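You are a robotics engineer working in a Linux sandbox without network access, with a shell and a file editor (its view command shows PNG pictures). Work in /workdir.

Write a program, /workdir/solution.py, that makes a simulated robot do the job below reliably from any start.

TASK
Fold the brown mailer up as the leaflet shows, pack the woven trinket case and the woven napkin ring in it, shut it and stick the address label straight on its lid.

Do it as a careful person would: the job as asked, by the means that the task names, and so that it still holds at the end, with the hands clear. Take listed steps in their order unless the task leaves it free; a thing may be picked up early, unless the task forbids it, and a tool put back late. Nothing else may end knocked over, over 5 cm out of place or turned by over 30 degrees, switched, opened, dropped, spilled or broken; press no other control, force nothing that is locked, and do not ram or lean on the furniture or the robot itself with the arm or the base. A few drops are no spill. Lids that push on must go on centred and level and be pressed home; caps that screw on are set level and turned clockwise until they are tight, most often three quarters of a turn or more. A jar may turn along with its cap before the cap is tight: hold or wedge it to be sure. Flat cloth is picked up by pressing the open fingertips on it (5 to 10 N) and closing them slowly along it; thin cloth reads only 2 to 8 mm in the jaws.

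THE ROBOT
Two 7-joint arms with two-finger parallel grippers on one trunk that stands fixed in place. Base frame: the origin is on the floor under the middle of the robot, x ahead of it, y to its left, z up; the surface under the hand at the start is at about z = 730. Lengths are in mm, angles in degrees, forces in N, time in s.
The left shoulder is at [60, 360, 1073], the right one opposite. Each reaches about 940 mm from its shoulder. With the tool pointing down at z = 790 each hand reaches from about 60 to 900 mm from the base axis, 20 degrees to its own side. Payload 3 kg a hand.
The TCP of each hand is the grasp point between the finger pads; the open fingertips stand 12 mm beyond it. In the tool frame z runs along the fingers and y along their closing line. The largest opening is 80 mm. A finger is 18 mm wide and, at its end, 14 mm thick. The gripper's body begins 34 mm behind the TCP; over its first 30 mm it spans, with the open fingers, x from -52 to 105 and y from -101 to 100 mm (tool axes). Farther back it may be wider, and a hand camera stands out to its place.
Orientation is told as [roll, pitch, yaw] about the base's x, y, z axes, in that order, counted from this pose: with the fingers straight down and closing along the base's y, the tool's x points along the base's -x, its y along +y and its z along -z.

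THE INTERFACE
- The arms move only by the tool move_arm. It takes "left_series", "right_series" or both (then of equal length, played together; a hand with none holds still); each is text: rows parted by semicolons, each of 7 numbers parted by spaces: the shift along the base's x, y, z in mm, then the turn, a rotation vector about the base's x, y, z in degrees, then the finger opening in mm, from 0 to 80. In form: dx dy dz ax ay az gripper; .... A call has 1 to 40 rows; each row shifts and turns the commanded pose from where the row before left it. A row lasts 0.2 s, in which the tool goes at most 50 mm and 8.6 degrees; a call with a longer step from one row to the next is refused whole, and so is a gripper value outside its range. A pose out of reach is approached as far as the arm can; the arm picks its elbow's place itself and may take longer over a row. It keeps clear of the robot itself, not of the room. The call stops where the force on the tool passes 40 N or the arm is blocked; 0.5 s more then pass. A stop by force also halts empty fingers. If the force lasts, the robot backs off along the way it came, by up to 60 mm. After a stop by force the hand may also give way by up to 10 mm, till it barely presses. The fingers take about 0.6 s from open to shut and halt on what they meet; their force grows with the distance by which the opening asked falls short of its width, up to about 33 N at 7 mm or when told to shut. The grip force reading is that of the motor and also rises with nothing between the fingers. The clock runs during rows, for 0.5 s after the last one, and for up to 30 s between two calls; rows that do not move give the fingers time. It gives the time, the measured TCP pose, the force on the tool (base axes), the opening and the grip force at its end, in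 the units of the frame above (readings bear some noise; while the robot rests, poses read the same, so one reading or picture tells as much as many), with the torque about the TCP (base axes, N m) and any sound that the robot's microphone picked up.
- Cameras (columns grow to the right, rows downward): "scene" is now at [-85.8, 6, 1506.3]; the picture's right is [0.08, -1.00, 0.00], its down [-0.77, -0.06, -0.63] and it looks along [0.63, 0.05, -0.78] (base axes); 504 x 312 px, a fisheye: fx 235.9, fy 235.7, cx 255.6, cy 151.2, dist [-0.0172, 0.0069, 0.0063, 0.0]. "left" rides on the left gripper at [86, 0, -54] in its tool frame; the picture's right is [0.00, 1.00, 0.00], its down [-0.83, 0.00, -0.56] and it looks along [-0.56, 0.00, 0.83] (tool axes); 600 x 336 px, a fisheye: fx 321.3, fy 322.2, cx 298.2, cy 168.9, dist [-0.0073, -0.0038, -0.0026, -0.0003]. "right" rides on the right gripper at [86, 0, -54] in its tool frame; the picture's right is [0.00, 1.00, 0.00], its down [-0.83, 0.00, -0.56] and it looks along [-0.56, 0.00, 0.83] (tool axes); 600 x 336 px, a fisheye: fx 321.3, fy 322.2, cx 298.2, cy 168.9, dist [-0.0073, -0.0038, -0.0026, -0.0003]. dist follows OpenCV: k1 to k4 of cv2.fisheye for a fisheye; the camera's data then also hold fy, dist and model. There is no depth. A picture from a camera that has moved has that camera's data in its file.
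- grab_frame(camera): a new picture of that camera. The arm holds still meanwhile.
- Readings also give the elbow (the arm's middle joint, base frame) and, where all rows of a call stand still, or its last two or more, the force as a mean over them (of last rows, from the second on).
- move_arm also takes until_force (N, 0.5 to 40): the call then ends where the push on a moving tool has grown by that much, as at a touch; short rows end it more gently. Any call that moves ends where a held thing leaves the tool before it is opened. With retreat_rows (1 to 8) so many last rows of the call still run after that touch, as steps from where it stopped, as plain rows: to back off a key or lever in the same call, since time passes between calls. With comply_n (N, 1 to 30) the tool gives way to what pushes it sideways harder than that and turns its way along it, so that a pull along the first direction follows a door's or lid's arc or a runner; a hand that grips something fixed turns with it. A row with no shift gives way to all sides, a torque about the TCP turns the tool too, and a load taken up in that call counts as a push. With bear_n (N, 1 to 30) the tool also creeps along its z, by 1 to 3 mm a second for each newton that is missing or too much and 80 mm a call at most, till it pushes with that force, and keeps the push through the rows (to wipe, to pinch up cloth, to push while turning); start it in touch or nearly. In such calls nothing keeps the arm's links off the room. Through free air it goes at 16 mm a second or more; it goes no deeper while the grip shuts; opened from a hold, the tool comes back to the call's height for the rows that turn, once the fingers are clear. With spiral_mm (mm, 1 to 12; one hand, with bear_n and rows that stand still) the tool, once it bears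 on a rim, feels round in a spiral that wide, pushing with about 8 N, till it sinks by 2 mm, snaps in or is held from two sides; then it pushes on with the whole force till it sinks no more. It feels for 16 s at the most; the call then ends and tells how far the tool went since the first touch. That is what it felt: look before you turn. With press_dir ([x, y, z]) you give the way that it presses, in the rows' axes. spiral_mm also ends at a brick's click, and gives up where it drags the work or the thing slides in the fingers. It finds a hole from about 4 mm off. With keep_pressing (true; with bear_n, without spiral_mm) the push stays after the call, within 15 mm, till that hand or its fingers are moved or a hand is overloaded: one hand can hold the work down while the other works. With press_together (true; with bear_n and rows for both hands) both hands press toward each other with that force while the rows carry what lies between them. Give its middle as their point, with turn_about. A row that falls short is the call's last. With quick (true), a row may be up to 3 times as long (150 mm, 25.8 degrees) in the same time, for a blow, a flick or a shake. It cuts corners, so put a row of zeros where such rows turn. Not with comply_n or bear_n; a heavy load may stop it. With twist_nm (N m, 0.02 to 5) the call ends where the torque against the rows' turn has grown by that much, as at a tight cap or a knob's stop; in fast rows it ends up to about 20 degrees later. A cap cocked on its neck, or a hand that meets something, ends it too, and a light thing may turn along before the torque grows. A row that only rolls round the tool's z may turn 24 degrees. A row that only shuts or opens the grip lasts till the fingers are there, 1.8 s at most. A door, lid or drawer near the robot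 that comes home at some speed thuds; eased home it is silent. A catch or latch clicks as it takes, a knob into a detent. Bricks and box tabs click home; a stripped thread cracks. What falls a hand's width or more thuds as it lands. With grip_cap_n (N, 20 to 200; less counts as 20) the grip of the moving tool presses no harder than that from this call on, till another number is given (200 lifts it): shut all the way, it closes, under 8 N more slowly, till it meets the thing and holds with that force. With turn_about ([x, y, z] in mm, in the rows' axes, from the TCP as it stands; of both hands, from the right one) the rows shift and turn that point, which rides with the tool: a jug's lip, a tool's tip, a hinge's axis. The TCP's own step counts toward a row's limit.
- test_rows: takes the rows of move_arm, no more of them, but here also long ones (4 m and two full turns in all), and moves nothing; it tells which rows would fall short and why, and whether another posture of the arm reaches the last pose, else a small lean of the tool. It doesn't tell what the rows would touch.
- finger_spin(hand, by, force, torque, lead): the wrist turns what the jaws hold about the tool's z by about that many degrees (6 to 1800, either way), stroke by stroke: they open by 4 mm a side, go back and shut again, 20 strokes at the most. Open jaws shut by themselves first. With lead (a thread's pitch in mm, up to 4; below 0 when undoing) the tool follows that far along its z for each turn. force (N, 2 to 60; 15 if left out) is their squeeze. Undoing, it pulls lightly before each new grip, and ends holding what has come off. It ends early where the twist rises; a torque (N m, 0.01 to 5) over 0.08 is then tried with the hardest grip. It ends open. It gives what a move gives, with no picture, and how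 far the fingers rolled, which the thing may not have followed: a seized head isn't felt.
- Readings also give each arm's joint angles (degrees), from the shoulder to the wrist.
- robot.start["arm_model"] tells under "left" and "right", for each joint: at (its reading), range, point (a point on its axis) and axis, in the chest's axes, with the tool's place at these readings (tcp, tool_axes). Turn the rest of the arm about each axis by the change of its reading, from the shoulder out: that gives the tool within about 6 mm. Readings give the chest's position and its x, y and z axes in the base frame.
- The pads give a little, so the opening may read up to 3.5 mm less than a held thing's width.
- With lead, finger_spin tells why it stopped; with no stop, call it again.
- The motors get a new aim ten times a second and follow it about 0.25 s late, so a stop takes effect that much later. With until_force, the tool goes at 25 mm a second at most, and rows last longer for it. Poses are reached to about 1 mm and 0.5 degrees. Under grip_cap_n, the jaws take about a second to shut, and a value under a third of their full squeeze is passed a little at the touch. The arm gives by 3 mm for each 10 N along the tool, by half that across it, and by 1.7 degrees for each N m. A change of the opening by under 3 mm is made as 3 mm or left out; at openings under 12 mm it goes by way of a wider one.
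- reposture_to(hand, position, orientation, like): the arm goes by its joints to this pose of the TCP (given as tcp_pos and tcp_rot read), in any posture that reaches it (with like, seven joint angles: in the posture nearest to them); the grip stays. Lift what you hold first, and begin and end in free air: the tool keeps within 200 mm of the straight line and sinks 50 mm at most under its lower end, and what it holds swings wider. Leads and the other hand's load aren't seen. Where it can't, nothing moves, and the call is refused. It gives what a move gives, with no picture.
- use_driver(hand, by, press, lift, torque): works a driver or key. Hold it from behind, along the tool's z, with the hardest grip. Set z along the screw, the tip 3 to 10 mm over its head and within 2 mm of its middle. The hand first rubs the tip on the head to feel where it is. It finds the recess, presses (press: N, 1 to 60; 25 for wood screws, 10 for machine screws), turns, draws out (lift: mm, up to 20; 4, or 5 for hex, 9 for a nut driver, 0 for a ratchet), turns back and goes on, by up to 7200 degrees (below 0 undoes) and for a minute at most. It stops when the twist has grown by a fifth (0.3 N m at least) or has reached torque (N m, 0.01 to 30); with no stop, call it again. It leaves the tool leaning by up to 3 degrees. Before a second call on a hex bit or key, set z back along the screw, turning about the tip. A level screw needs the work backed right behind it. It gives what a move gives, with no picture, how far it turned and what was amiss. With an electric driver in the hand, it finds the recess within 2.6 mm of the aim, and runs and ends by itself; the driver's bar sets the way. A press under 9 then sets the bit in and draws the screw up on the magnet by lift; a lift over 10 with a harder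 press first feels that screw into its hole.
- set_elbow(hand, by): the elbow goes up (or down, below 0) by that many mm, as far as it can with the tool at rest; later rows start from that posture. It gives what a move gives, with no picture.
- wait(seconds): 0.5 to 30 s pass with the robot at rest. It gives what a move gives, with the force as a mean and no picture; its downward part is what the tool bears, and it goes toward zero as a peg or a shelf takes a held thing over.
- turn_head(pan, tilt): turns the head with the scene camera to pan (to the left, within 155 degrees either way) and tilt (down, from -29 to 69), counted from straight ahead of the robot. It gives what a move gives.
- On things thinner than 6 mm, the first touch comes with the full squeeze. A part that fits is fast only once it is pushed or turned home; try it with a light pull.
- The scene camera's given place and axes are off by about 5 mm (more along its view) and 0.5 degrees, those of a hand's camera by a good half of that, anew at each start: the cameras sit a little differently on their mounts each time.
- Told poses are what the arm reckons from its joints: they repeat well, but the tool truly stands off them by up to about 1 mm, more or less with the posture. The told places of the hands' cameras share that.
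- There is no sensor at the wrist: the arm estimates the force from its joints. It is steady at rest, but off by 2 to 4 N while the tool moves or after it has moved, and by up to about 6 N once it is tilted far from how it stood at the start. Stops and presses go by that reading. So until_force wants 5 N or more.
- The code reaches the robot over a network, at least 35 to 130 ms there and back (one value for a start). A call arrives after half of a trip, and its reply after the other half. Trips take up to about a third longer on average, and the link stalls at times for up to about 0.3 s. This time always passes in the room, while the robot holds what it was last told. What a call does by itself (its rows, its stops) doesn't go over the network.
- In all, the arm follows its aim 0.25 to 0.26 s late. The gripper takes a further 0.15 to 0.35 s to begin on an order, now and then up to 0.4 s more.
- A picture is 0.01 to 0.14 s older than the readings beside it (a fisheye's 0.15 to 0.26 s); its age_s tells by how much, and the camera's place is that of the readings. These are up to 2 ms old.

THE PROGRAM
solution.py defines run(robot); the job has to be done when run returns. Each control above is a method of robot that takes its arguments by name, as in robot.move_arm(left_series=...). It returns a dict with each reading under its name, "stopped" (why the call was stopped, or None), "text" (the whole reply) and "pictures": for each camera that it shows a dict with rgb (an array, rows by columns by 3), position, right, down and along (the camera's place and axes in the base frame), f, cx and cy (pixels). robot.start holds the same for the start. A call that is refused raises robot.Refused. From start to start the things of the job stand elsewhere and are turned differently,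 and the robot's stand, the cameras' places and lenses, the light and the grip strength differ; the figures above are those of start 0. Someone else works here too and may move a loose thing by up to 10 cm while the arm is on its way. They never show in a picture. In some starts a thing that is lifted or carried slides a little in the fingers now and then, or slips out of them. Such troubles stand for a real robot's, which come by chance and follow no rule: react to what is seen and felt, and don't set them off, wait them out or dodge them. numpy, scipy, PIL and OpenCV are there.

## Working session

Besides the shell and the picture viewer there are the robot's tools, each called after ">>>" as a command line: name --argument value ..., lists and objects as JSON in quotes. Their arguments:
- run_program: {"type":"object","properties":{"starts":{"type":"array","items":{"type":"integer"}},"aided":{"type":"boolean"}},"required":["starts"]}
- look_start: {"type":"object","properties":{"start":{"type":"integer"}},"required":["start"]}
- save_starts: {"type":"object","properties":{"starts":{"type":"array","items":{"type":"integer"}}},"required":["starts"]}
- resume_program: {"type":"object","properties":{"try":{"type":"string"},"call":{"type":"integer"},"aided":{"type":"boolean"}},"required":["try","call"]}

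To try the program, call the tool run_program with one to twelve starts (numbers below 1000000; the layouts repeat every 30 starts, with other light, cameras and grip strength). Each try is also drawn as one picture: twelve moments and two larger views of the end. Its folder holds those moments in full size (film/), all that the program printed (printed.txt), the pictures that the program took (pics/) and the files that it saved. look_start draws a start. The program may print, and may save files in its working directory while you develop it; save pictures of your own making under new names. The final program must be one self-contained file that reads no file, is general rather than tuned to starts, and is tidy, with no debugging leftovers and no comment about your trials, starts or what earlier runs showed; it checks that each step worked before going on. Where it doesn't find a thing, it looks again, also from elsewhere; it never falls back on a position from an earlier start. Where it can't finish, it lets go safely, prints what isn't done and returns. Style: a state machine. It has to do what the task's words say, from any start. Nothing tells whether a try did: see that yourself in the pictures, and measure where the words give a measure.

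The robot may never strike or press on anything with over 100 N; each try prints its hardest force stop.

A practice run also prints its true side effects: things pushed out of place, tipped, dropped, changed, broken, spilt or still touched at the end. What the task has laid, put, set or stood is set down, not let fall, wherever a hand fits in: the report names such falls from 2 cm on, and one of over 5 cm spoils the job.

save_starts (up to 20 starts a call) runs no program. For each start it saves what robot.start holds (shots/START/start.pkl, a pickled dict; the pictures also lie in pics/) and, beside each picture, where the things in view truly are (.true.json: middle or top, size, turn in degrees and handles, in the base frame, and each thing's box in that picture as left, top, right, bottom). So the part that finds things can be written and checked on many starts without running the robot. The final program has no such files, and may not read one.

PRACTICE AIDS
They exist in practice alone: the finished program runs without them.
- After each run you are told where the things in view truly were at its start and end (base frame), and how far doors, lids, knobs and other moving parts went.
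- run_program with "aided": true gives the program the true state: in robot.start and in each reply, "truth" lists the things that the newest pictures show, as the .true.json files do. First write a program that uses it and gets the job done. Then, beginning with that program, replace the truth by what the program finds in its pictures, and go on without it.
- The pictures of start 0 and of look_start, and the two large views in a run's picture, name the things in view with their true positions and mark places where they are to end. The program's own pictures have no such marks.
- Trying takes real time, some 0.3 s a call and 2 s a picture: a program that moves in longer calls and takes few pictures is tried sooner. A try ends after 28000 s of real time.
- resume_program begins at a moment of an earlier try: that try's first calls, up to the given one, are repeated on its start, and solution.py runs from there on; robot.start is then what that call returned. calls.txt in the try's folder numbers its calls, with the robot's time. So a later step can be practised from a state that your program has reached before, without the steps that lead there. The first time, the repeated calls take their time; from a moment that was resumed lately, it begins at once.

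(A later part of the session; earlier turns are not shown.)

```bash
cd /workdir/runs; sed -n '/^== raise_walls/,$p' 067_start24/log.txt | grep -v test| cut -c1-290; sed -n '/^== raise_walls/,$p' 067_start21/log.txt | cut -c1-200 | tail -8
```

```text
== raise_walls call 76 t106 cpu4 [  5  30  21 107 -15  46 -56] [ 20  26   0 110 -27  56 -52]
77 t109 raise_wal l[-217,2,150] g79.9 F[1,-1,-1] r[203,85,152] g0.0 F[0,2,0] |   J[[4,14,18,132,-23,30,-49],[-3,23,12,114,-6,46,-112]]
78 t111 raise_wal l[-67,-70,90] g79.9 F[1,-1,0] r[38,93,98] g0.0 F[-1,3,-1] |   J[[27,24,14,127,-51,30,-5],[-4,46,27,90,3,61,-146]]
   fit 81 BLANK ['left', 'right'] q0.77 [562.  -59.1 -90.4] moved [-0.2 -0.7 -0.3] err [-0.9  0.  -0.4]
82 t114 raise_wal l[-68.1,-74.1,-0.3] g79.9 F[0,-2,0] r[38,93,16] g0.0 F[-2,3,0] |   J[[32,37,7,122,-62,24,7],[-1,55,24,88,2,55,-148]]
83 t116 raise_wal r[39,93,8] g0.0 F[-1,2,1] |  !! touch  J[[-1,56,24,87,2,55,-148]]
84 t118 bear r[38.4,92.9,6.5] g0.0 F[6,0,19] |   J[[-1,56,24,87,2,54,-147]]
85 t120 raise_wal l[-68.2,-64.6,-0.5] g79.9 F[-1,-1,-2] |  !! touch  J[[31,37,7,121,-62,25,5]]
86 t124 raise_wal l[-68,53,154] g79.9 F[1,-3,0] | mailer[601,-59,781,-91,74] back=73 front=5  J[[8,28,24,117,-34,21,-34]]
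87 t126 raise_wal l[-68,51,131] g79.9 F[2,0,1] |   J[[-2,37,35,107,-18,38,-50]]
88 t127 raise_wal l[-68,51,132] g2.7 F[1,-2,3] | mailer[614,-59,783,-91,89] back=89 front=1  J[[-2,37,35,107,-18,38,-50]]
89 t129 let_up r[35,102,17] g0.0 F[-1,2,0] |   J[[-1,57,24,84,2,57,-147]]
90 t132 raise_wal r[261,20,190] g0.0 F[0,3,0] | mailer[617,-59,783,-90,87]  J[[-16,8,17,132,20,41,-104]]
92 t133 raise_wal l[-68,52,132] g2.7 F[1,2,2] | mailer[590,-58,783,-90,79] back=78 front=10  J[[-3,32,36,115,-18,34,-48]]
94 t135 raise_wal l[-68,52,133] g2.7 F[0,2,2] | mailer[556,-58,784,-90,79]  J[[-4,28,38,121,-16,31,-47]]
96 t136 raise_wal l[-68,51,132] g2.7 F[-1,2,0] | mailer[521,-57,784,-90,78]  J[[-4,24,40,128,-15,28,-45]]
98 t138 raise_wal l[-68,52,133] g2.7 F[1,2,1] | mailer[486,-57,784,-90,78]  J[[-5,21,42,134,-13,25,-44]]
99 t140 raise_wal l[-69,156,85] g2.7 F[2,4,12] | mailer[515,-57,767,-90,143] back=138 front=1 lid=4  J[[5,72,37,54,0,102,-53]]
100 t147 raise_wal l[-69,156,84] g2.7 F[3,4,11] |   J[[5,72,37,54,0,102,-53]]
101 t153 raise_wal l[-69,-52,28] g2.7 F[1,0,1] | mailer[377,-57,679,-90,82] back=128 front=8  J[[15,28,24,144,-33,5,-22]]
102 t154 raise_wal l[-66,-53,31] g2.7 F[0,0,-1] | mailer[380,-59,682,-90,80]  J[[26,26,14,145,-36,1,-16]]
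103 t158 raise_wal l[-65,-54,32] g2.7 F[2,-5,12] | mailer[491,42,760,-90,151] back=140 front=-122 LbackEar=-8 lid=70  J[[-7,34,28,132,-32,13,-44]]
END t158 label[755,-342,805,-61,0] mailer[491,42,760,-90,151] back=139 front=-122 LbackEar=-8 lid=70 feeder[793,-321,767,-61,0] leaflet[992,27,863,-75,0] ring[699,379,740,40,0] case[717,321,741,60,0]
156 t237 let_up r[34,104,19] g0.0 F[-1,0,0] |   J[[13,36,12,120,25,41,-160]]
157 t240 raise_wal r[261,19,189] g0.0 F[-1,1,-1] |   J[[-2,-16,4,160,27,38,-109]]
158 t243 raise_wal l[-69,157,84] g2.8 F[-3,5,15] | mailer[505,-59,767,-90,144] back=138 lid=5  J[[3,70,37,60,0,99,-53]]
159 t250 raise_wal l[-69,156,84] g2.8 F[-4,3,12] |   J[[3,70,37,60,0,99,-53]]
160 t256 raise_wal l[-68,-52,30] g2.8 F[-2,1,4] | mailer[413,-59,731,-90,0] back=70 front=89 lid=0  J[[17,27,22,145,-34,4,-20]]
161 t257 raise_wal l[-66,-53,31] g2.8 F[-2,-1,2] | front=85  J[[29,25,12,146,-37,-1,-14]]
162 t260 raise_wal l[-66,-54,29] g2.8 F[3,-1,6] | mailer[499,103,732,-90,0]  J[[-10,25,23,150,-42,0,-38]]
END t260 label[499,-373,805,-90,0] mailer[499,103,732,-90,0] back=71 front=85 feeder[542,-373,767,-90,0] leaflet[848,-211,863,-91,0] ring[630,379,740,-19,0] case[408,380,741,-40,0]
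```

```bash
cd /workdir/fin; cat t_sim.py | cut -c1-220; echo ------; cat t_sim2.py | cut -c1-220; echo -----; cat t_post.py | head -12 | cut -c1-200
```

```text
exec(open('/workdir/fin/t_post.py').read().split("if __name__")[0])
def jac(m,j):
    R=np.eye(3); t=np.zeros(3); ax=[];pt=[]
    for i in range(7):
        a=np.array(m['axis'][i]); p=np.array(m['point'][i])+(0,0,1073)
        ax.append(R@a); pt.append(R@p+t); Ri=rot(a,j[i]-m['at'][i]); t=t+R@(p-Ri@p); R=R@Ri
    P=R@(np.array(m['tcp'])+(0,0,1073))+t
    return P,R@np.transpose(m['tool_axes']),np.vstack([np.cross(ax,(P-pt)/1000).T,np.transpose(ax)*0.3]),np.array(pt)
def follow(side,q,rows,null=None,w=np.ones(7)):
    m=S['arm_model'][HAND[side]]; rg=np.array(m['range']); Q=[]; q=np.array(q,float)
    for p in rows:
        for it in range(30):
            P,R,J,_=jac(m,q); e=np.r_[(p.at-P)/1000,np.radians(turn_between(R,p.axes))*0.3]
            if np.linalg.norm(e)<2e-4: break
            Ji=(w[:,None]*J.T)@np.linalg.inv(J@(w[:,None]*J.T)+1e-5*np.eye(6)); dq=Ji@e; dq*=min(1,0.1/abs(dq).max())
            if null: dq+=(np.eye(7)-Ji@J)@null(q,rg)
            q=np.clip(q+np.degrees(dq),*rg.T)
        Q.append([*q,np.linalg.norm(e)*1000])
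    return np.array(Q)
def rows_of(f,side,start,legs):
    out=[]; cur=placed(f,sided(side,start))
    for l in legs:
        r=in_rows(cur,l._replace(poses=[placed(f,sided(side,a)) for a in l.poses if a.at is not None]))
        if r: out+=r; cur=r[-1]
    return out
if __name__=='__main__':
    f=Frame(511,29,-90); r=rows_of(f,1,OVER_FLAP,fold_back_ear()+fold_front_ear()+[Leg([OVER_FLAP])])
    for q in ([2,4,23,137,-13,43,-55],[-8,4,33,137,-13,43,-55]): print(follow(1,q,r)[::-10][::-1])
    f=Frame(494,152,-89); r=rows_of(f,1,ASIDE,fold_wing()+leave_wing()+square_wing()+[Leg([ASIDE])])
    print(follow(1,[-8,6,34,137,18,33,-80],r)[::-8][::-1])
------
exec(open('/workdir/fin/t_sim.py').read().split("if __name__=='__main__':\n    f=Frame(511")[0])
from multiprocessing import Pool
def start(f,p,tw):
    q=vec(10,10,tw,135,0,40,-60); return ik(1,placed(f,p),q,tw)[0]
def one(a):
    name,x,y,tw=a; p,legs=MM[name]; f=Frame(x,y,-90); q=start(f,p,tw)
    Q=follow(1,q,rows_of(f,1,p,legs))
    return '%3d,%4d,%3d,%2d'%(Q[:,5].min(),Q[:,6].min(),Q[-1,2]-tw,Q[:,7].max())
def table(names,tws=(-20,0,20,40),W=((440,0),(500,0),(570,0),(490,150),(490,-150),(450,210),(450,-210))):
    with Pool(4) as P:
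        for n in names:
            print(n,W)
            for tw in tws: print('  %3d'%tw,' | '.join(P.map(one,[(n,x,y,tw) for x,y in W])))
MM={'bear':(OVER_FLAP,fold_back_ear()),'fear':(OVER_FLAP,fold_front_ear()+[Leg([OVER_FLAP])]),'ears':(OVER_FLAP,fold_back_ear()+fold_front_ear()+[Leg([OVER_FLAP])]),
 'wall':(OVER_FLAP,[Leg([wedge_pose(250,90),wedge_pose(230,12)])]+raise_flap()+roll_flap_over()),
 'wingR':(ASIDE,fold_wing()+leave_wing()+square_wing()+[Leg([ASIDE])]),'wingL':(ASIDE,fold_wing()+leave_wing()+fold_tuck()+lower_lid())}
if __name__=='__main__': table(MM)
-----
import pickle,sys
exec(''.join(open(f'/workdir/fin/p{k}.py').read() for k in (1,3,4)))
S=pickle.load(open('/workdir/shots/4/start.pkl','rb')); np.set_printoptions(precision=0,suppress=True,linewidth=200)
def tool(model,j):
    at, axes = vec(*model["tcp"]), np.transpose(model["tool_axes"])
    for i in reversed(range(7)):
        turn = rot(model["axis"][i], j[i] - model["at"][i])
        at, axes = turn @ (at - model["point"][i]) + model["point"][i], turn @ axes
    return at+(0,0,1073), axes
def ik(side,p,q,tw):
    m=S['arm_model'][HAND[side]]
    def miss(j):
```

```bash
cd /workdir/fin && wc -l p*.py && cat p5.py
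```

```text
  177 p1.py
  269 p2.py
  263 p3.py
  293 p4.py
  195 p5.py
  560 p6.py
   31 probe1.py
   30 probe2.py
 1818 total

# ---------------------------------------------------------------- planning

MIDDLE = 35.0               # v of the point about which the blank sweeps the least room
NEAREST = 320.0             # the arms work on the front wall well from this x of the floor on
HAND_BODY = np.vstack([grid((-25, 25), np.linspace(-101, 101, 9), (-34, -95)),
                       grid((-52, 62, 105), (-22, 22), (-50, -95))])


def hand_points(poses):
    """Points on the outside of a hand in each of the poses."""
    def points(gap):
        return np.vstack([HAND_BODY, grid((-9, 9), (-gap / 2 - 16, gap / 2 + 16), [TIP])])

    return np.vstack([at + points(gap) @ axes.T for at, axes, gap in poses])


def swept(legs):
    """Points that either hand passes through in a motion."""
    poses = [each for leg in legs for each in leg.poses]
    points = hand_points(in_rows(poses[0], Leg(poses, 30, 15)))
    return np.vstack([points, points * (-1, 1, 1)])


OUTLINE = np.vstack([BLANK.points[::7], grid((-165, 165), (-85, 85), [0])])
FLAPS = grid(np.linspace(-213, 213, 18), np.linspace(-55, 140, 9), (0, 60))
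FOLDING_ROOM = np.vstack([
    *map(swept, (fold_back_ear(), fold_front_ear(), straighten_back_wall(), roll_flap_over(),
                 [Leg([wedge_pose(250, 90), wedge_pose(230, 12)]), *raise_flap()],
                 fold_wing(), fold_tuck())),
    hand_points([presser_pose(90, 88), presser_pose(36, 58)])])
KEPT_BARE = np.vstack([grid(np.linspace(-215, 215, 19), np.linspace(-130, 225, 15), [0]),
                       FOLDING_ROOM[FOLDING_ROOM[:, 2] < 34]])


def gap_to_block(points, low, high):
    return np.maximum(low - points, points - high).max(-1).min()


def shortfall(have, want):
    return max(0.0, want - have)


def glide(start, goal):
    """Frames that take the blank from start to goal, turning it about its middle."""
    first, last = (frame.moved(0, MIDDLE).origin[:2] for frame in (start, goal))
    turn = wrap(goal.yaw - start.yaw)
    count = math.ceil(max(np.linalg.norm(last - first), abs(turn) * 2.9) / 12)
    return [Frame(*first + (last - first) * share, start.yaw + turn * share).moved(0, -MIDDLE)
            for share in np.linspace(0, 1, count + 1)[1:]]


def passed(frames, points=OUTLINE):
    return np.vstack([frame.to_base(points) for frame in frames])


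class Table:
    """What stands where on the table, and where there is room."""

    def __init__(self, edge, left):
        self.edge, self.left = edge, left
        self.leaflet = None
        self.label = None
        self.things = {}

    def clearance(self, points):
        """How far points keep from the feeder, the leaning leaflet and the robot's stand."""
        x, y, z = points.T
        foot, middle = self.leaflet or (self.edge + 400, y)
        leaflet = 0.8 * (foot + np.minimum(0.73 * (z - TABLE), 170) - x)
        return min(gap_to_block(self.label.to_local(points), *FEEDER),
                   np.maximum(leaflet, abs(y - middle) - 230).min(),
                   np.maximum(x - 175, z - TABLE - 20).min())

    def in_the_way(self, points, margin=8):
        return [thing for thing, place in self.things.items()
                if np.linalg.norm(points[:, :2] - place, axis=1).min() < thing.radius + margin]

    def busy(self, mailer, brink, work):
        """Points that the blank or the hands will pass over."""
        return np.vstack([passed([mailer, *self.way(mailer, brink.moved(0, 40))]),
                          passed(self.way(mailer, brink)),
                          passed([brink, *glide(brink, work)], FLAPS), work.to_base(KEPT_BARE)])

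    def at_brink(self, mailer, brink):
        overhang = self.edge - mailer.to_base((-LIFT_U, FRONT_EDGE, 0))[0]
        return 9 <= overhang <= 45 and mailer.x >= NEAREST - 10 and mailer.near(brink, 20, 6)

    def work_place(self):
        """Where the hands have room to fold the mailer."""
        def cost(frame):
            return (20 * shortfall(self.clearance(frame.to_base(FOLDING_ROOM)), 20)
                    + 0.6 * abs(frame.x - 500) + 0.3 * abs(frame.y)
                    + 30 * len(self.in_the_way(frame.to_base(KEPT_BARE))))

        places = grid(np.arange(max(self.edge + 110, 420), 620, 15), np.arange(-30, 226, 15))
        return min((Frame(x, y, SQUARE) for x, y in places), key=cost)

    def brink_place(self, mailer, work):
        """Where the blank's front edge stands out over the table's, to get a finger under it."""
        def cost(frame):
            points = np.vstack([frame.to_base(OUTLINE), passed([frame, *glide(frame, work)], FLAPS)])
            return (20 * shortfall(self.clearance(points), 20)
                    + 0.2 * abs(frame.y - mailer.y) + 0.2 * abs(frame.y - work.y)
                    + 30 * len(self.in_the_way(points)))

        x = self.edge - FRONT_EDGE
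        x -= np.clip(x - NEAREST, 13, 24)
        return min((Frame(x, y, SQUARE) for y in range(-60, 61, 15)), key=cost)

    def way(self, start, goal):
        """The blank's way to a goal: straight, or by a spot where it has room to turn."""
        def by(x, y):
            before, after = (Frame(x, y, end.yaw).moved(0, -MIDDLE) for end in (start, goal))
            return glide(start, before) + glide(before, after) + glide(after, goal)

        def cost(frames):
            return len(frames) + 3 * shortfall(self.clearance(passed(frames)), wanted)

        wanted = min(15, self.clearance(start.to_base(OUTLINE)))
        spots = grid(np.arange(130, 270, 30) + self.edge, np.arange(-100, 151, 25))
        return min([glide(start, goal) or [goal], *(by(*spot) for spot in spots)], key=cost)

    def stroke(self, mailer, brink):
        """The blank's next frames toward the brink, and a corner and a stance for each hand.

        Two fingers in the back corners pull it true; turning takes two opposite corners.
        """
        frames = self.way(mailer, brink.moved(0, -3))
        nooks = NOOK * [(-1, 1, 1), (1, 1, 1)]
        pushes = [before.to_local(after.to_base(nooks))[:, 1] - NOOK[1]
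                  for before, after in zip([mailer] + frames, frames)]
        if np.maximum(pushes, 0).sum(0).max() < 3 and abs(mailer.offset(brink)[2]) < 30:
            cost, holds = self.nook_holds([mailer] + frames, (-1, 1), (1, 1))
            if cost < 300 or mailer.near(brink, 60, 10):
                return frames, holds
        frames = self.way(mailer, brink.moved(0, 40))
        turn = abs(mailer.offset(brink)[2])
        most = 1 + turn / max(1, math.ceil(turn / 48))
        frames = [frame for frame in frames if abs(mailer.offset(frame)[2]) <= most]
        plans = []
        for parts, corner in itertools.product((1, 2, 3), grid((-1, 1), (-1, 1))):
            part = frames[:math.ceil(len(frames) / parts)]
            cost, holds = self.nook_holds([mailer] + part, corner, -corner)
            plans.append((cost + 45 * parts, part, holds))
        return min(plans, key=lambda plan: plan[0])[1:]

    def nook_holds(self, frames, left, right):
        """What it costs to have the hands in two corners, and how they best stand there."""
        frames = frames[:-1:3] + frames[-1:]
        apart = min((frame.to_base(NOOK * (*left, 0)) - frame.to_base(NOOK * (*right, 0)))[1]
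                    for frame in frames)
        total, holds = 4 * shortfall(apart, 60), {}
        for side, corner in zip((-1, 1), (left, right)):
            outward = 90 - 90 * side
            stances = grid(outward + side * np.arange(-120, 76, 15), (0, 15, 24))
            costs = [self.stance_cost(frames, corner, stance, left[1] != right[1])
                     + abs(stance[0] - outward) / 3 for stance in stances]
            total, holds[side] = total + min(costs), (corner, stances[np.argmin(costs)])
        return total, holds

    def stance_cost(self, frames, corner, stance, turning):
        """A hand needs room; in turning, fingers that lie across the corner slip off its ear."""
        poses = [nook_pose(frame, corner, stance, 12, 1) for frame in frames]
        room = self.clearance(ROOM.to_base(hand_points(poses)))
        closing = [ROOM.axes @ poses[0].axes[:, 1] @ frame.axes for frame in frames]
        across = max(-u * v * corner[0] * corner[1] for u, v, _ in closing) if turning else 0
        return 10 * shortfall(room, 22) + 800 * shortfall(0.25, across) + 2 * stance[1]

    def hand_room(self, thing, place, camera, obstacles=()):
        """How much room the left hand has to grip a thing, with its camera that way."""
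        tips = grip_pose(thing, (0, 0, 10), camera, thing.opening)
        points = Frame(*place, SQUARE).to_base(hand_points([tips]))
        low = points[points[:, 2] < TABLE + 30, :2]
        return min([self.clearance(points)]
                   + [np.linalg.norm(low - at, axis=1).min() - other.radius
                      for other, at in self.things.items() if other != thing]
                   + [gap_to_block(frame.to_local(points), *block) for frame, block in obstacles])

    def grip_camera(self, thing, obstacles):
        def cost(camera):
            room = self.hand_room(thing, self.things[thing], camera, obstacles)
            return 10 * shortfall(room, 15) + abs(camera + 90) / 3

        return min(range(-210, -59, 15), key=cost)

    def parking_place(self, thing, busy):
        """The nearest spot on the table that is well clear of the busy points."""
        def cost(place):
            apart = np.linalg.norm(busy[:, :2] - place, axis=1).min() - thing.radius
            return (20 * shortfall(apart, 25) + 0.2 * np.linalg.norm(place - self.things[thing])
                    + 20 * shortfall(self.hand_room(thing, place, -90), 25))

        return min(grid(np.arange(max(self.edge + 60, 360), 740, 20),
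                        np.arange(200, self.left - 69, 20)), key=cost)
```

```bash
cd /workdir/fin && cat p6.py
```

```text
# ---------------------------------------------------------------- the job

FAR = 430.0                 # beyond this x the arm may not reach to swing the floor over
SKIM = 1.4                  # fingertips this high over the table meet the edge of the card
CARRIER = -1                # the left hand carries the things
GRIP_W = 10.0               # the fingertips' height over the foot of a thing in them
PACK_V = -8.0
IN_MAILER = vec(85, 50)
ONE_WALL, TWO_WALLS, WING_AND_LID = (1.5, 4.5), (7.5, 11.5), (4.2, 8.0)     # jaw readings
EAR_SPOTS = grid((120, 126, 132), (-56, 62), (30, 38, 46))
BESIDE_PARCEL = np.vstack([grid(np.arange(-70, 71, 10), (-66, -78), [50]),
                           grid((-112, 112), np.arange(-40, 41, 10), [50])])


def check(holds, complaint):
    if not holds:
        raise Trouble(complaint)


def within(value, limits):
    return limits[0] <= value <= limits[1]


def around(place, reach):
    return [np.arange(-reach, reach + 0.5) + middle for middle in place]


class Job:
    """The state machine. Each state is a method that checks its work and names the next."""

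    STEPS = {"finding the things": ("survey", "calibrate"),
             "folding the mailer up": ("find_blank", "make_room", "bring_to_brink", "raise_walls",
                                       "right_ears", "left_ears", "left_wall", "right_wall"),
             "packing": ("pack",),
             "shutting the lid": ("shut_lid",),
             "sticking the label on": ("take_label", "stick_label")}
    AFTER_TROUBLE = {"bring_to_brink": "find_blank", "raise_walls": "find_blank"}
    TRIES = 4
    VISITS = 14

    def __init__(self, robot):
        self.arms = Arms(robot)
        self.mounts = {}
        self.table = self.mailer = self.brink = self.work = None
        self.holder = None      # the side of the hand that holds the front wall
        self.carried = None
        self.swing = 0

    def run(self, state="survey"):
        visits, failures = Counter(), Counter()
        while state:
            visits[state] += 1
            try:
                check(visits[state] <= self.VISITS, "it makes no headway")
                state = getattr(self, state)()
            except Trouble as trouble:
                print(f"{state}: {trouble}")
                failures[state] += 1
                if failures[state] >= self.TRIES:
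                    break
                self.withdraw(*(side for side in HAND if side != self.holder))
                state = self.AFTER_TROUBLE.get(state, state)
        self.withdraw(*HAND)
        with contextlib.suppress(Trouble):
            self.arms.rest(*HAND)
        undone = list(itertools.dropwhile(lambda step: state not in self.STEPS[step], self.STEPS))
        print("Not done: " + ", ".join(undone) if undone else "The mailer is packed and labelled.")

    def withdraw(self, *sides):
        """Set down what is carried, ease the jaws open and rise."""
        arms = self.arms
        for side in sides:
            with contextlib.suppress(Trouble):
                if self.carried and side == CARRIER:
                    self.carried = None
                    arms.feel_down(side, GRIP_W - 5)
                if arms.gap(side) > 1:
                    arms.go(side, Pose(gap=min(80, arms.gap(side) + 15)))
                arms.shift(side, 0, 0, max(0, HIGH - arms.aimed(side).at[2]), step=20)
                arms.resync(side)

    # ------------------------------------------------------------ looking

    def look(self, *cameras):
        self.arms.call("wait", seconds=0.5)
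        return [Shot(camera, self.arms.call("grab_frame", camera=camera)["pictures"][camera],
                     self.mounts.get(camera)) for camera in cameras]

    def views(self):
        """Pictures of the whole table, from one place after another."""
        self.arms.rest(*HAND)
        for pan, tilt in ((0, 52), (25, 52), (-25, 52), (0, 35)):
            self.arms.call("turn_head", pan=pan, tilt=tilt)
            yield from self.look("scene")
        yield from self.look(LEFT, RIGHT)

    def seek(self, name, finder, *shots):
        """What a finder makes of the shots at hand or, failing that, of new views."""
        for shot in itertools.chain(shots, self.views()):
            found = finder(shot)
            if found is not None:
                return found
        raise Trouble(f"the {name} is nowhere to be seen")

    def whole_table(self, cell):
        return (np.arange(self.table.edge - 10, self.table.edge + 520, cell),
                np.arange(-640, 640, cell))

    def seek_mailer(self, shape, *shots):
        def finder(shot):
            guesses = [Frame(self.table.edge + 220, y, yaw).moved(0, -50)
                       for y in (-80, 80) for yaw in range(0, 360, 24)]
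            frame, quality = fit([shot], shape, search(shot, shape, guesses))
            return frame if quality > GOOD_FIT else None

        self.mailer = self.seek("mailer", finder, *shots)

    def seek_thing(self, thing, *shots):
        self.table.things[thing] = self.seek(
            thing.name, lambda shot: find_thing(shot, thing, *self.whole_table(2.0)), *shots)

    def seek_label(self, *shots):
        self.table.label = self.seek(
            "label", lambda shot: fit_label(shot, *self.whole_table(4.0)), *shots)

    def sight_mailer(self, shape, shots):
        """Find the mailer anew in close shots. Tells whether it was there."""
        frame, quality = fit(shots, shape, self.mailer)
        if quality < GOOD_FIT:
            guesses = [self.mailer.moved(turn=turn) for turn in (0, -20, 20)]
            frame, quality = fit(shots, shape, search(shots[0], shape, guesses))
        if quality >= GOOD_FIT:
            self.mailer = frame
        return quality >= GOOD_FIT

    def locate(self, shape, goals):
        """Find the mailer from the given poses, again if it has moved far. Gives the shots."""
        for _ in range(3):
            self.arms.frame = expected = self.mailer
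            self.arms.travel(goals)
            shots = self.look(*(HAND[side] for side in goals))
            if not self.sight_mailer(shape, shots):
                self.seek_mailer(shape)
            elif self.mailer.near(expected, 30, 12):
                self.arms.frame = self.mailer
                return shots
        raise Trouble("the mailer can't be made out")

    def locate_held(self, side):
        """Find the held mailer by the flap on the free hand's side. Gives the shot."""
        self.arms.frame = self.mailer
        for dv in (0, -30):
            self.arms.go(side, sided(side, shifted(OVER_FLAP, 0, dv, 0)))
            shots = self.look(HAND[side])
            frame, quality = fit(shots, RAISED[side], self.mailer, slack=(5, 3, 2))
            if quality >= GOOD_FIT:
                self.arms.frame = self.mailer = frame
                return shots[0]
        raise Trouble("the side flap can't be made out")

    def survey(self):
        scene = next(self.views())
        edge = self.seek("table's edge", lambda shot: front_edge(
            shot, np.arange(195, 560, 2.0), np.arange(-380, 380, 4.0),
            colour_mask(shot.rgb, "brown")), scene)
        self.table = Table(edge, left_end(scene, edge))
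        self.seek_mailer(BLANK, scene)
        self.table.leaflet = find_leaflet(scene, edge, self.mailer)
        for thing in THINGS:
            self.seek_thing(thing, scene)
        self.seek_label(scene)
        return "calibrate"

    def calibrate(self):
        """Learn how the hands' cameras sit, from opposite views of the blank."""
        self.arms.frame = ROOM
        u, v, _ = ROOM.to_local(self.mailer.moved(0, 60).origin)
        shots = []
        for way in (1, -1):
            self.arms.travel({side: Pose(vec(u + 160 * side, max(v + 110 * way, 430), 246),
                                         upright(90 * way), 80) for side in HAND})
            shots += self.look(LEFT, RIGHT)
        fits = [fit(pair, BLANK, self.mailer, calibrate=True) for pair in (shots[::2], shots[1::2])]
        if min(quality for _, quality in fits) < GOOD_FIT:
            self.seek_mailer(BLANK)
            raise Trouble("the blank isn't where it was")
        self.mailer = fits[0][0]
        self.mounts = {shot.camera: shot.mount for shot in shots}
        self.refine_table(shots)
        self.work = self.table.work_place()
        self.brink = self.table.brink_place(self.mailer, self.work)
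        return "make_room"

    def refine_table(self, shots):
        """The hands' cameras see the edge and the label more truly than the head does."""
        table = self.table
        edges = [front_edge(shot, np.arange(-34, 35, 2.0) + table.edge, np.arange(-380, 380, 4.0),
                            shot.silhouette(BLANK, self.mailer)) for shot in shots]
        edges = [edge for edge in edges if edge is not None]
        if edges:
            table.edge = float(np.median(edges))
        label, quality = max((fit([shot], LABEL, table.label, channel=brightness)
                              for shot in shots), key=lambda found: found[1])
        if quality >= GOOD_LABEL:
            table.label = label

    # ------------------------------------------------------------ carrying

    def pick(self, thing, obstacles=()):
        """Find a thing from close by, grip it and lift it. Leaves the arms in its frame."""
        arms, table = self.arms, self.table
        for _ in range(3):
            expected = table.things[thing]
            camera = table.grip_camera(thing, obstacles)
            arms.frame = Frame(*expected, SQUARE)
            arms.travel({CARRIER: grip_pose(thing, (0, 0, 100), camera, thing.opening)})
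            place = find_thing(*self.look(HAND[CARRIER]), thing, *around(expected, 130))
            if place is None:
                self.seek_thing(thing)
                continue
            table.things[thing] = place
            if np.linalg.norm(place - expected) < 20:
                break
        else:
            raise Trouble(f"the {thing.name} can't be made out")
        arms.frame = Frame(*place, SQUARE)
        arms.go(CARRIER, *(grip_pose(thing, (0, 0, w), camera) for w in (70, 32)))
        check(arms.feel_down(CARRIER, GRIP_W) is None, f"the fingers met the {thing.name}")
        arms.go(CARRIER, Pose(gap=0))
        check(within(arms.gap(CARRIER), thing.held), f"the jaws missed the {thing.name}")
        self.carried = thing
        self.carry(grip_pose(thing, (0, 0, GRIP_W + 30), camera), step=15)

    def carry(self, *poses, step=30):
        thing = self.carried
        self.arms.go(CARRIER, *poses, step=step)
        if not within(self.arms.gap(CARRIER), thing.held):
            self.carried = None
            self.table.things[thing] = self.arms.measured(CARRIER).at[:2]
            raise Trouble(f"the {thing.name} slipped out")

    def set_down(self, floor):
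        """Lower what is carried till it stands at the given height, and let it go."""
        arms, thing = self.arms, self.carried
        height = arms.feel_down(CARRIER, floor + GRIP_W - 6)
        if height is None or height > floor + GRIP_W + 10:
            arms.shift(CARRIER, 0, 0, 60, step=15)
            raise Trouble(f"the {thing.name} found no footing")
        self.carried = None
        self.table.things[thing] = arms.frame.to_base(arms.point(CARRIER, thing_part(thing)))[:2]
        arms.go(CARRIER, Pose(gap=max(13, arms.gap(CARRIER) + 7)))
        arms.let_up(CARRIER, 0, 0, 24)
        arms.shift(CARRIER, 0, 0, 60)

    def find_blank(self):
        """See anew where the blank and the things about it are."""
        scene = next(self.views())
        self.seek_mailer(BLANK, scene)
        for thing in THINGS:
            self.seek_thing(thing, scene)
        return "make_room"

    def make_room(self):
        """Move the things that lie where the blank or the hands will pass."""
        table = self.table
        busy = table.busy(self.mailer, self.brink, self.work)
        for thing in table.in_the_way(busy):
            parking = Frame(*table.parking_place(thing, busy), SQUARE)
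            self.pick(thing)
            self.arms.frame = parking
            self.carry(grip_pose(thing, (0, 0, GRIP_W + 30)))
            self.carry(grip_pose(thing, (0, 0, GRIP_W + 14)))
            self.set_down(0)
        return "bring_to_brink"

    # ------------------------------------------------------------ folding

    def bring_to_brink(self):
        """Slide the blank, caged between the fingers, till it stands out over the edge."""
        arms = self.arms
        frames, holds = self.table.stroke(self.mailer, self.brink)
        print("   holds", holds, len(frames))  # DEV

        def cage(*stations, step=45):
            return {side: Leg([nook_pose(frame, *holds[side], slack, height)
                               for frame, slack, height in stations], step) for side in HAND}

        arms.frame, expected = ROOM, self.mailer
        arms.travel({side: leg.poses[0] for side, leg in cage((expected, 12, 150)).items()}, 162)
        if not (self.sight_mailer(BLANK, self.look(LEFT, RIGHT))
                and self.mailer.near(expected, 15, 6)):
            return "find_blank"
        arms.move(cage(*[(self.mailer, 12, w) for w in (100, 50, 20, 9)]))
        caught = (arms.move(cage((self.mailer, 12, 3), (self.mailer, 12, SKIM), step=2), until_force=9)
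                  or arms.move(cage(*[(self.mailer, slack, SKIM) for slack in (8, 4)],
                                    *[(frame, 1.5, SKIM) for frame in [self.mailer] + frames]),
                               until_force=15))
        check(not caught, "a finger met something")
        self.mailer = frames[-1]
        arms.move(cage((self.mailer, 8, 3), (self.mailer, 10, 30), (self.mailer, 10, 150)))
        if not (self.sight_mailer(BLANK, self.look(LEFT, RIGHT))
                and self.mailer.near(frames[-1], 15, 8)):
            return "find_blank"
        return "raise_walls" if self.table.at_brink(self.mailer, self.brink) else "bring_to_brink"

    def raise_walls(self):
        """Pin the back wall, lift the front edge till the floor stands, and crease both."""
        arms = self.arms
        arms.frame = expected = self.mailer
        roll = np.interp(self.mailer.x, (306, 318), (12, 18))
        over_edge = pose((LIFT_U, -70, 90), lift_pose(0, LIFT_REACH, roll).axes, 80)
        arms.travel({-1: sided(-1, over_edge), 1: pin_pose(90)}, 162, twist=20)
        if not (self.sight_mailer(BLANK, self.look(LEFT, RIGHT))
                and self.mailer.near(expected, 6, 3)):
            return "find_blank"
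        arms.frame = self.mailer
        arms.move({-1: Leg([sided(-1, lift_pose(0, 169, roll))], 25), 1: Leg([pin_pose(8)], 25)})
        check(arms.go(1, pin_pose(-5), until_force=6), "the back wall wasn't felt")
        arms.bear(1, 18, 1.2, keep_pressing=True)
        touched = arms.go(-1, sided(-1, lift_pose(0, 153, roll)), step=3, until_force=5)
        ahead = arms.point(-1, (0, 0, 0))[1] - lift_pose(0, LIFT_REACH, roll).at[1]
        check(touched and abs(ahead) < 4.5, "the front edge wasn't felt")
        arms.frame = self.mailer = self.mailer.moved(0, ahead / 2)
        arms.play(-1, stand_floor_up(roll))
        check(within(arms.gap(-1), ONE_WALL), "the front wall isn't in the jaws")
        self.holder = -1
        arms.let_up(1, 0, 15, 20)
        arms.go(1, shifted(pin_pose(150), 60, 40, 0), ASIDE)
        standing = arms.aimed(-1)
        for _ in range(4):
            if self.mailer.x < FAR or arms.reaches(-1, crease_walls()):
                break
            arms.frame = self.mailer = self.mailer.moved(0, -35)
            arms.go(-1, standing, step=15)
        arms.play(-1, crease_walls())
        held = sided(-1, hold_pose(LIFT_U, 42.5))
        arms.go(-1, held)
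        arms.frame = self.mailer = self.work
        arms.go(-1, held, sided(-1, hold_pose(LIFT_U, 39)), step=15)
        check(within(arms.gap(-1), ONE_WALL), "the front wall slipped out")
        return "right_ears"

    def hold_front_wall(self, side, depth=39, gap=40, tip=4):
        """Let a hand take the front wall and bear lightly on it; the other lets go."""
        arms = self.arms
        if self.holder != side:
            arms.go(side, sided(side, hold_pose(150, 160, gap)))
            arms.untwist(side, 20)
            arms.play(side, take_front_wall(depth, gap, tip))
            check(within(arms.gap(side), ONE_WALL), "the front wall isn't in the jaws")
            arms.shift(side, 0, 0, -2.5)
            self.let_go()
            self.holder = side

    def let_go(self):
        if self.holder:
            self.arms.go(self.holder, Pose(gap=40))
            self.arms.shift(self.holder, 12 * self.holder, 0, 70)
            self.holder = None

    def fold_ears(self, side):
        """The holder bears hard meanwhile, or the mailer would turn in its jaws."""
        arms = self.arms
        self.hold_front_wall(-side)
        self.locate_held(side)
        *folding, leaving = fold_back_ear()
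        arms.limber(side, fold_back_ear() + fold_front_ear())
        arms.shift(-side, 0, 0, -3.5)
        try:
            arms.play(side, folding)
            stayed = within(arms.gap(-side), ONE_WALL)
            print("   holder", arms.gap(-side), arms.reading(-side, "wrist_force"), arms.reading(-side, "torque"))  # DEV
            arms.play(side, [leaving, *fold_front_ear()])
        finally:
            arms.shift(-side, 0, 0, 3.5)
        check(stayed, "the mailer gave way")
        standing_out = brown_share(self.locate_held(side), EAR_SPOTS * (side, 1, 1),
                                   RAISED[side], self.mailer)
        check(standing_out < 0.3, "an ear still stands out")

    def right_ears(self):
        self.fold_ears(1)
        return "left_ears"

    def left_ears(self):
        self.fold_ears(-1)
        self.arms.play(-1, straighten_back_wall())
        return "left_wall"

    def wedge_under_flap(self, side):
        """The holder tips the mailer so that the other hand gets its fingertips under the flap."""
        arms, held = self.arms, self.arms.aimed(-side)
        pivot = -side * SIDE_HINGE * U
        turns = [rot(V, -side * angle) for angle in np.linspace(0, 9, 7)]
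        tipped = [Pose(pivot + turn @ (held.at - pivot), turn @ held.axes) for turn in turns]
        arms.go(side, sided(side, wedge_pose(250, 90)))
        arms.move({-side: Leg(tipped[1:]), side: Leg([sided(side, wedge_pose(230, 12))], 15)})
        arms.go(side, sided(side, wedge_pose(203, 12)), step=8)
        arms.go(-side, *tipped[-2::-1])

    def lock_wall(self, side):
        """Clamp the double wall and press it down till its tabs click into the floor."""
        arms = self.arms
        clicks = arms.clicks
        arms.play(side, [Leg([clamp_pose(19, 0, 86)] * 5)])
        for _ in range(3):
            outer = 95.7 - arms.gap(side) / 2
            arms.play(side, [Leg([clamp_pose(w, 0, outer) for w in np.linspace(19, 21.5, 6)])])
            if arms.gap(side) < TWO_WALLS[1]:
                break
        check(within(arms.gap(side), TWO_WALLS), "the inner wall isn't folded in")
        for gap in (9.5, 10, 9):
            arms.play(side, [Leg([clamp_pose(20, 18)] * 3 + [clamp_pose(19, gap)] * 5
                                 + [clamp_pose(16, gap)])])
            for _ in range(3):
                if arms.clicks == clicks:
                    arms.bear(side, 28, 1.6)
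            arms.bear(side, 25, 1.6)
            arms.let_up(side, 0, 0, 12)
            if arms.clicks > clicks:
                break
        arms.go(side, Pose(gap=30))
        arms.shift(side, 0, 0, 70)
        return arms.clicks > clicks

    def fold_side_wall(self, side):
        self.hold_front_wall(-side)
        self.locate_held(side)
        self.arms.limber(side, raise_flap() + roll_flap_over())
        self.wedge_under_flap(side)
        self.arms.play(side, raise_flap() + roll_flap_over())
        check(self.lock_wall(side), "the side wall's tabs didn't click")

    def left_wall(self):
        self.fold_side_wall(-1)
        return "right_wall"

    def right_wall(self):
        self.fold_side_wall(1)
        self.let_go()
        self.arms.rest(1)
        return "pack"

    # ------------------------------------------------------------ packing and shutting

    def pack(self):
        """Look into the mailer and put in the first thing that isn't there."""
        arms = self.arms
        shot, = self.locate(TRAY, {CARRIER: OVER_TRAY})
        missing = [thing for thing in THINGS if not self.lies_in_mailer(thing, shot)]
        if not missing:
            return "shut_lid"
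        thing = missing[0]
        self.pick(thing, [(self.mailer, MAILER_BLOCK)])
        arms.frame = self.mailer
        over_spot = grip_pose(thing, (thing.spot, -25, 80))
        self.carry(*approach_tray(thing, arms.aimed(CARRIER)), over_spot)
        expected = self.mailer
        check(self.sight_mailer(TRAY, self.look(HAND[CARRIER]))
              and self.mailer.near(expected, 110, 30), "the mailer isn't where it was")
        arms.frame = self.mailer
        self.carry(*(grip_pose(thing, (thing.spot, PACK_V, w)) for w in (80, 45)), step=15)
        self.set_down(CARD)
        return "pack"

    def lies_in_mailer(self, thing, shot):
        place = find_thing(shot, thing, *around(self.mailer.origin[:2], 110), base=CARD)
        return place is not None and (abs(self.mailer.to_local((*place, 0))[:2]) < IN_MAILER).all()

    def shut_lid(self):
        """Fold the wings and the tuck flap in, then swing the lid down and press it."""
        arms = self.arms
        arms.frame = self.mailer
        arms.travel({1: ASIDE}, twist=-5)
        self.hold_front_wall(-1, depth=46, gap=20, tip=0)
        arms.play(1, fold_wing())
        check(within(arms.gap(1), WING_AND_LID), "the right wing isn't in the jaws")
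        arms.shift(1, 0, 0, -2)
        self.let_go()
        arms.shift(-1, -110, 0, 70)
        arms.play(-1, fold_wing())
        check(within(arms.gap(-1), WING_AND_LID), "the left wing isn't in the jaws")
        arms.play(-1, leave_wing() + fold_tuck())
        arms.play(1, leave_wing() + square_wing() + [Leg([ASIDE])])
        frame, quality = fit(self.look(RIGHT), TRAY, self.mailer, slack=(5, 5, 2))
        if quality >= GOOD_FIT:
            arms.frame = self.mailer = frame
        arms.play(-1, lower_lid() + [dwell(6)])
        arms.shift(-1, 0, 0, 12, step=3)
        arms.shift(-1, 0, 0, 70, step=10)
        shot, = self.locate(PARCEL, {-1: OVER_PARCEL})
        check(brown_share(shot, BESIDE_PARCEL, PARCEL, self.mailer) < 0.15, "a flap is left out")
        return "take_label"

    # ------------------------------------------------------------ labelling

    def pose_for_label(self):
        """Put the right arm in a posture from which it can peel the label. Gives that motion."""
        arms, ways = self.arms, []
        for roll, swing, seed in itertools.product((48, 42, 36), (0, -20, 20), PEELING_POSTURES):
            legs = peel_label(roll, swing)
            angles, room = arms.joints_for(1, legs[0].poses[-1], seed)
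            ways.append((min(room, 12) + roll - abs(swing) / 10 - seed[2] / 15, swing, legs, angles))
        for _, self.swing, legs, angles in sorted(ways, key=lambda way: -way[0])[:8]:
            first = legs[0].poses[0]
            print("   way", _, self.swing, angles)  # DEV
            with contextlib.suppress(Trouble):
                arms.reposture(1, first, arms.joints_for(1, first, angles)[0])
                if arms.reaches(1, legs):
                    return legs
        raise Trouble("the label is out of reach")

    def take_label(self):
        arms, table = self.arms, self.table
        arms.frame = self.mailer
        arms.travel({-1: sided(-1, ASIDE)})
        for _ in range(3):
            arms.frame = expected = table.label
            arms.travel({1: OVER_LABEL})
            label = fit_label(*self.look(RIGHT), *around(expected.origin[:2], 170))
            if label is None:
                self.seek_label()
                continue
            table.label = label
            if label.near(expected, 25, 12):
                break
        else:
            raise Trouble("the label can't be made out")
        arms.frame = table.label
        arms.play(1, self.pose_for_label())
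        check(within(arms.gap(1), (0.15, 1.5)), "the label isn't in the jaws")
        return "stick_label"

    def stick_label(self):
        """Lay the label's far end on the lid, hold it there, let the near end go and dab it on."""
        arms = self.arms
        self.locate(PARCEL, {-1: OVER_PARCEL})
        arms.travel({-1: shifted(presser_pose(110, 170), -145, 0, 0)}, 200)
        arms.shift(1, 0, 0, 30)
        over_lid = shifted(label_pose(40, self.swing), 0, 0, 90)
        arms.reposture(1, over_lid, arms.joints_for(1, over_lid, LAYING_POSTURE)[0])
        arms.play(1, lay_label(self.swing))
        arms.go(-1, presser_pose(90, 88), presser_pose(36, 68))
        arms.go(-1, presser_pose(36, 60), step=4)
        arms.bear(-1, 8, 1, keep_pressing=True)
        arms.play(1, release_label(self.swing))
        arms.let_up(-1, 0, 4, 16)
        arms.go(-1, *dab_label())
        shots = self.locate(PARCEL, {-1: OVER_PARCEL})
        spot = self.mailer.moved(*LABEL_SPOT)
        label, quality = fit(shots, STUCK_LABEL, spot, channel=brightness)
        if quality < GOOD_FIT or not label.near(spot, 20, 10):
            print("stick_label: the label isn't seen on its spot")
            return "take_label"
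        return None


def run(robot):
    Job(robot).run()
```

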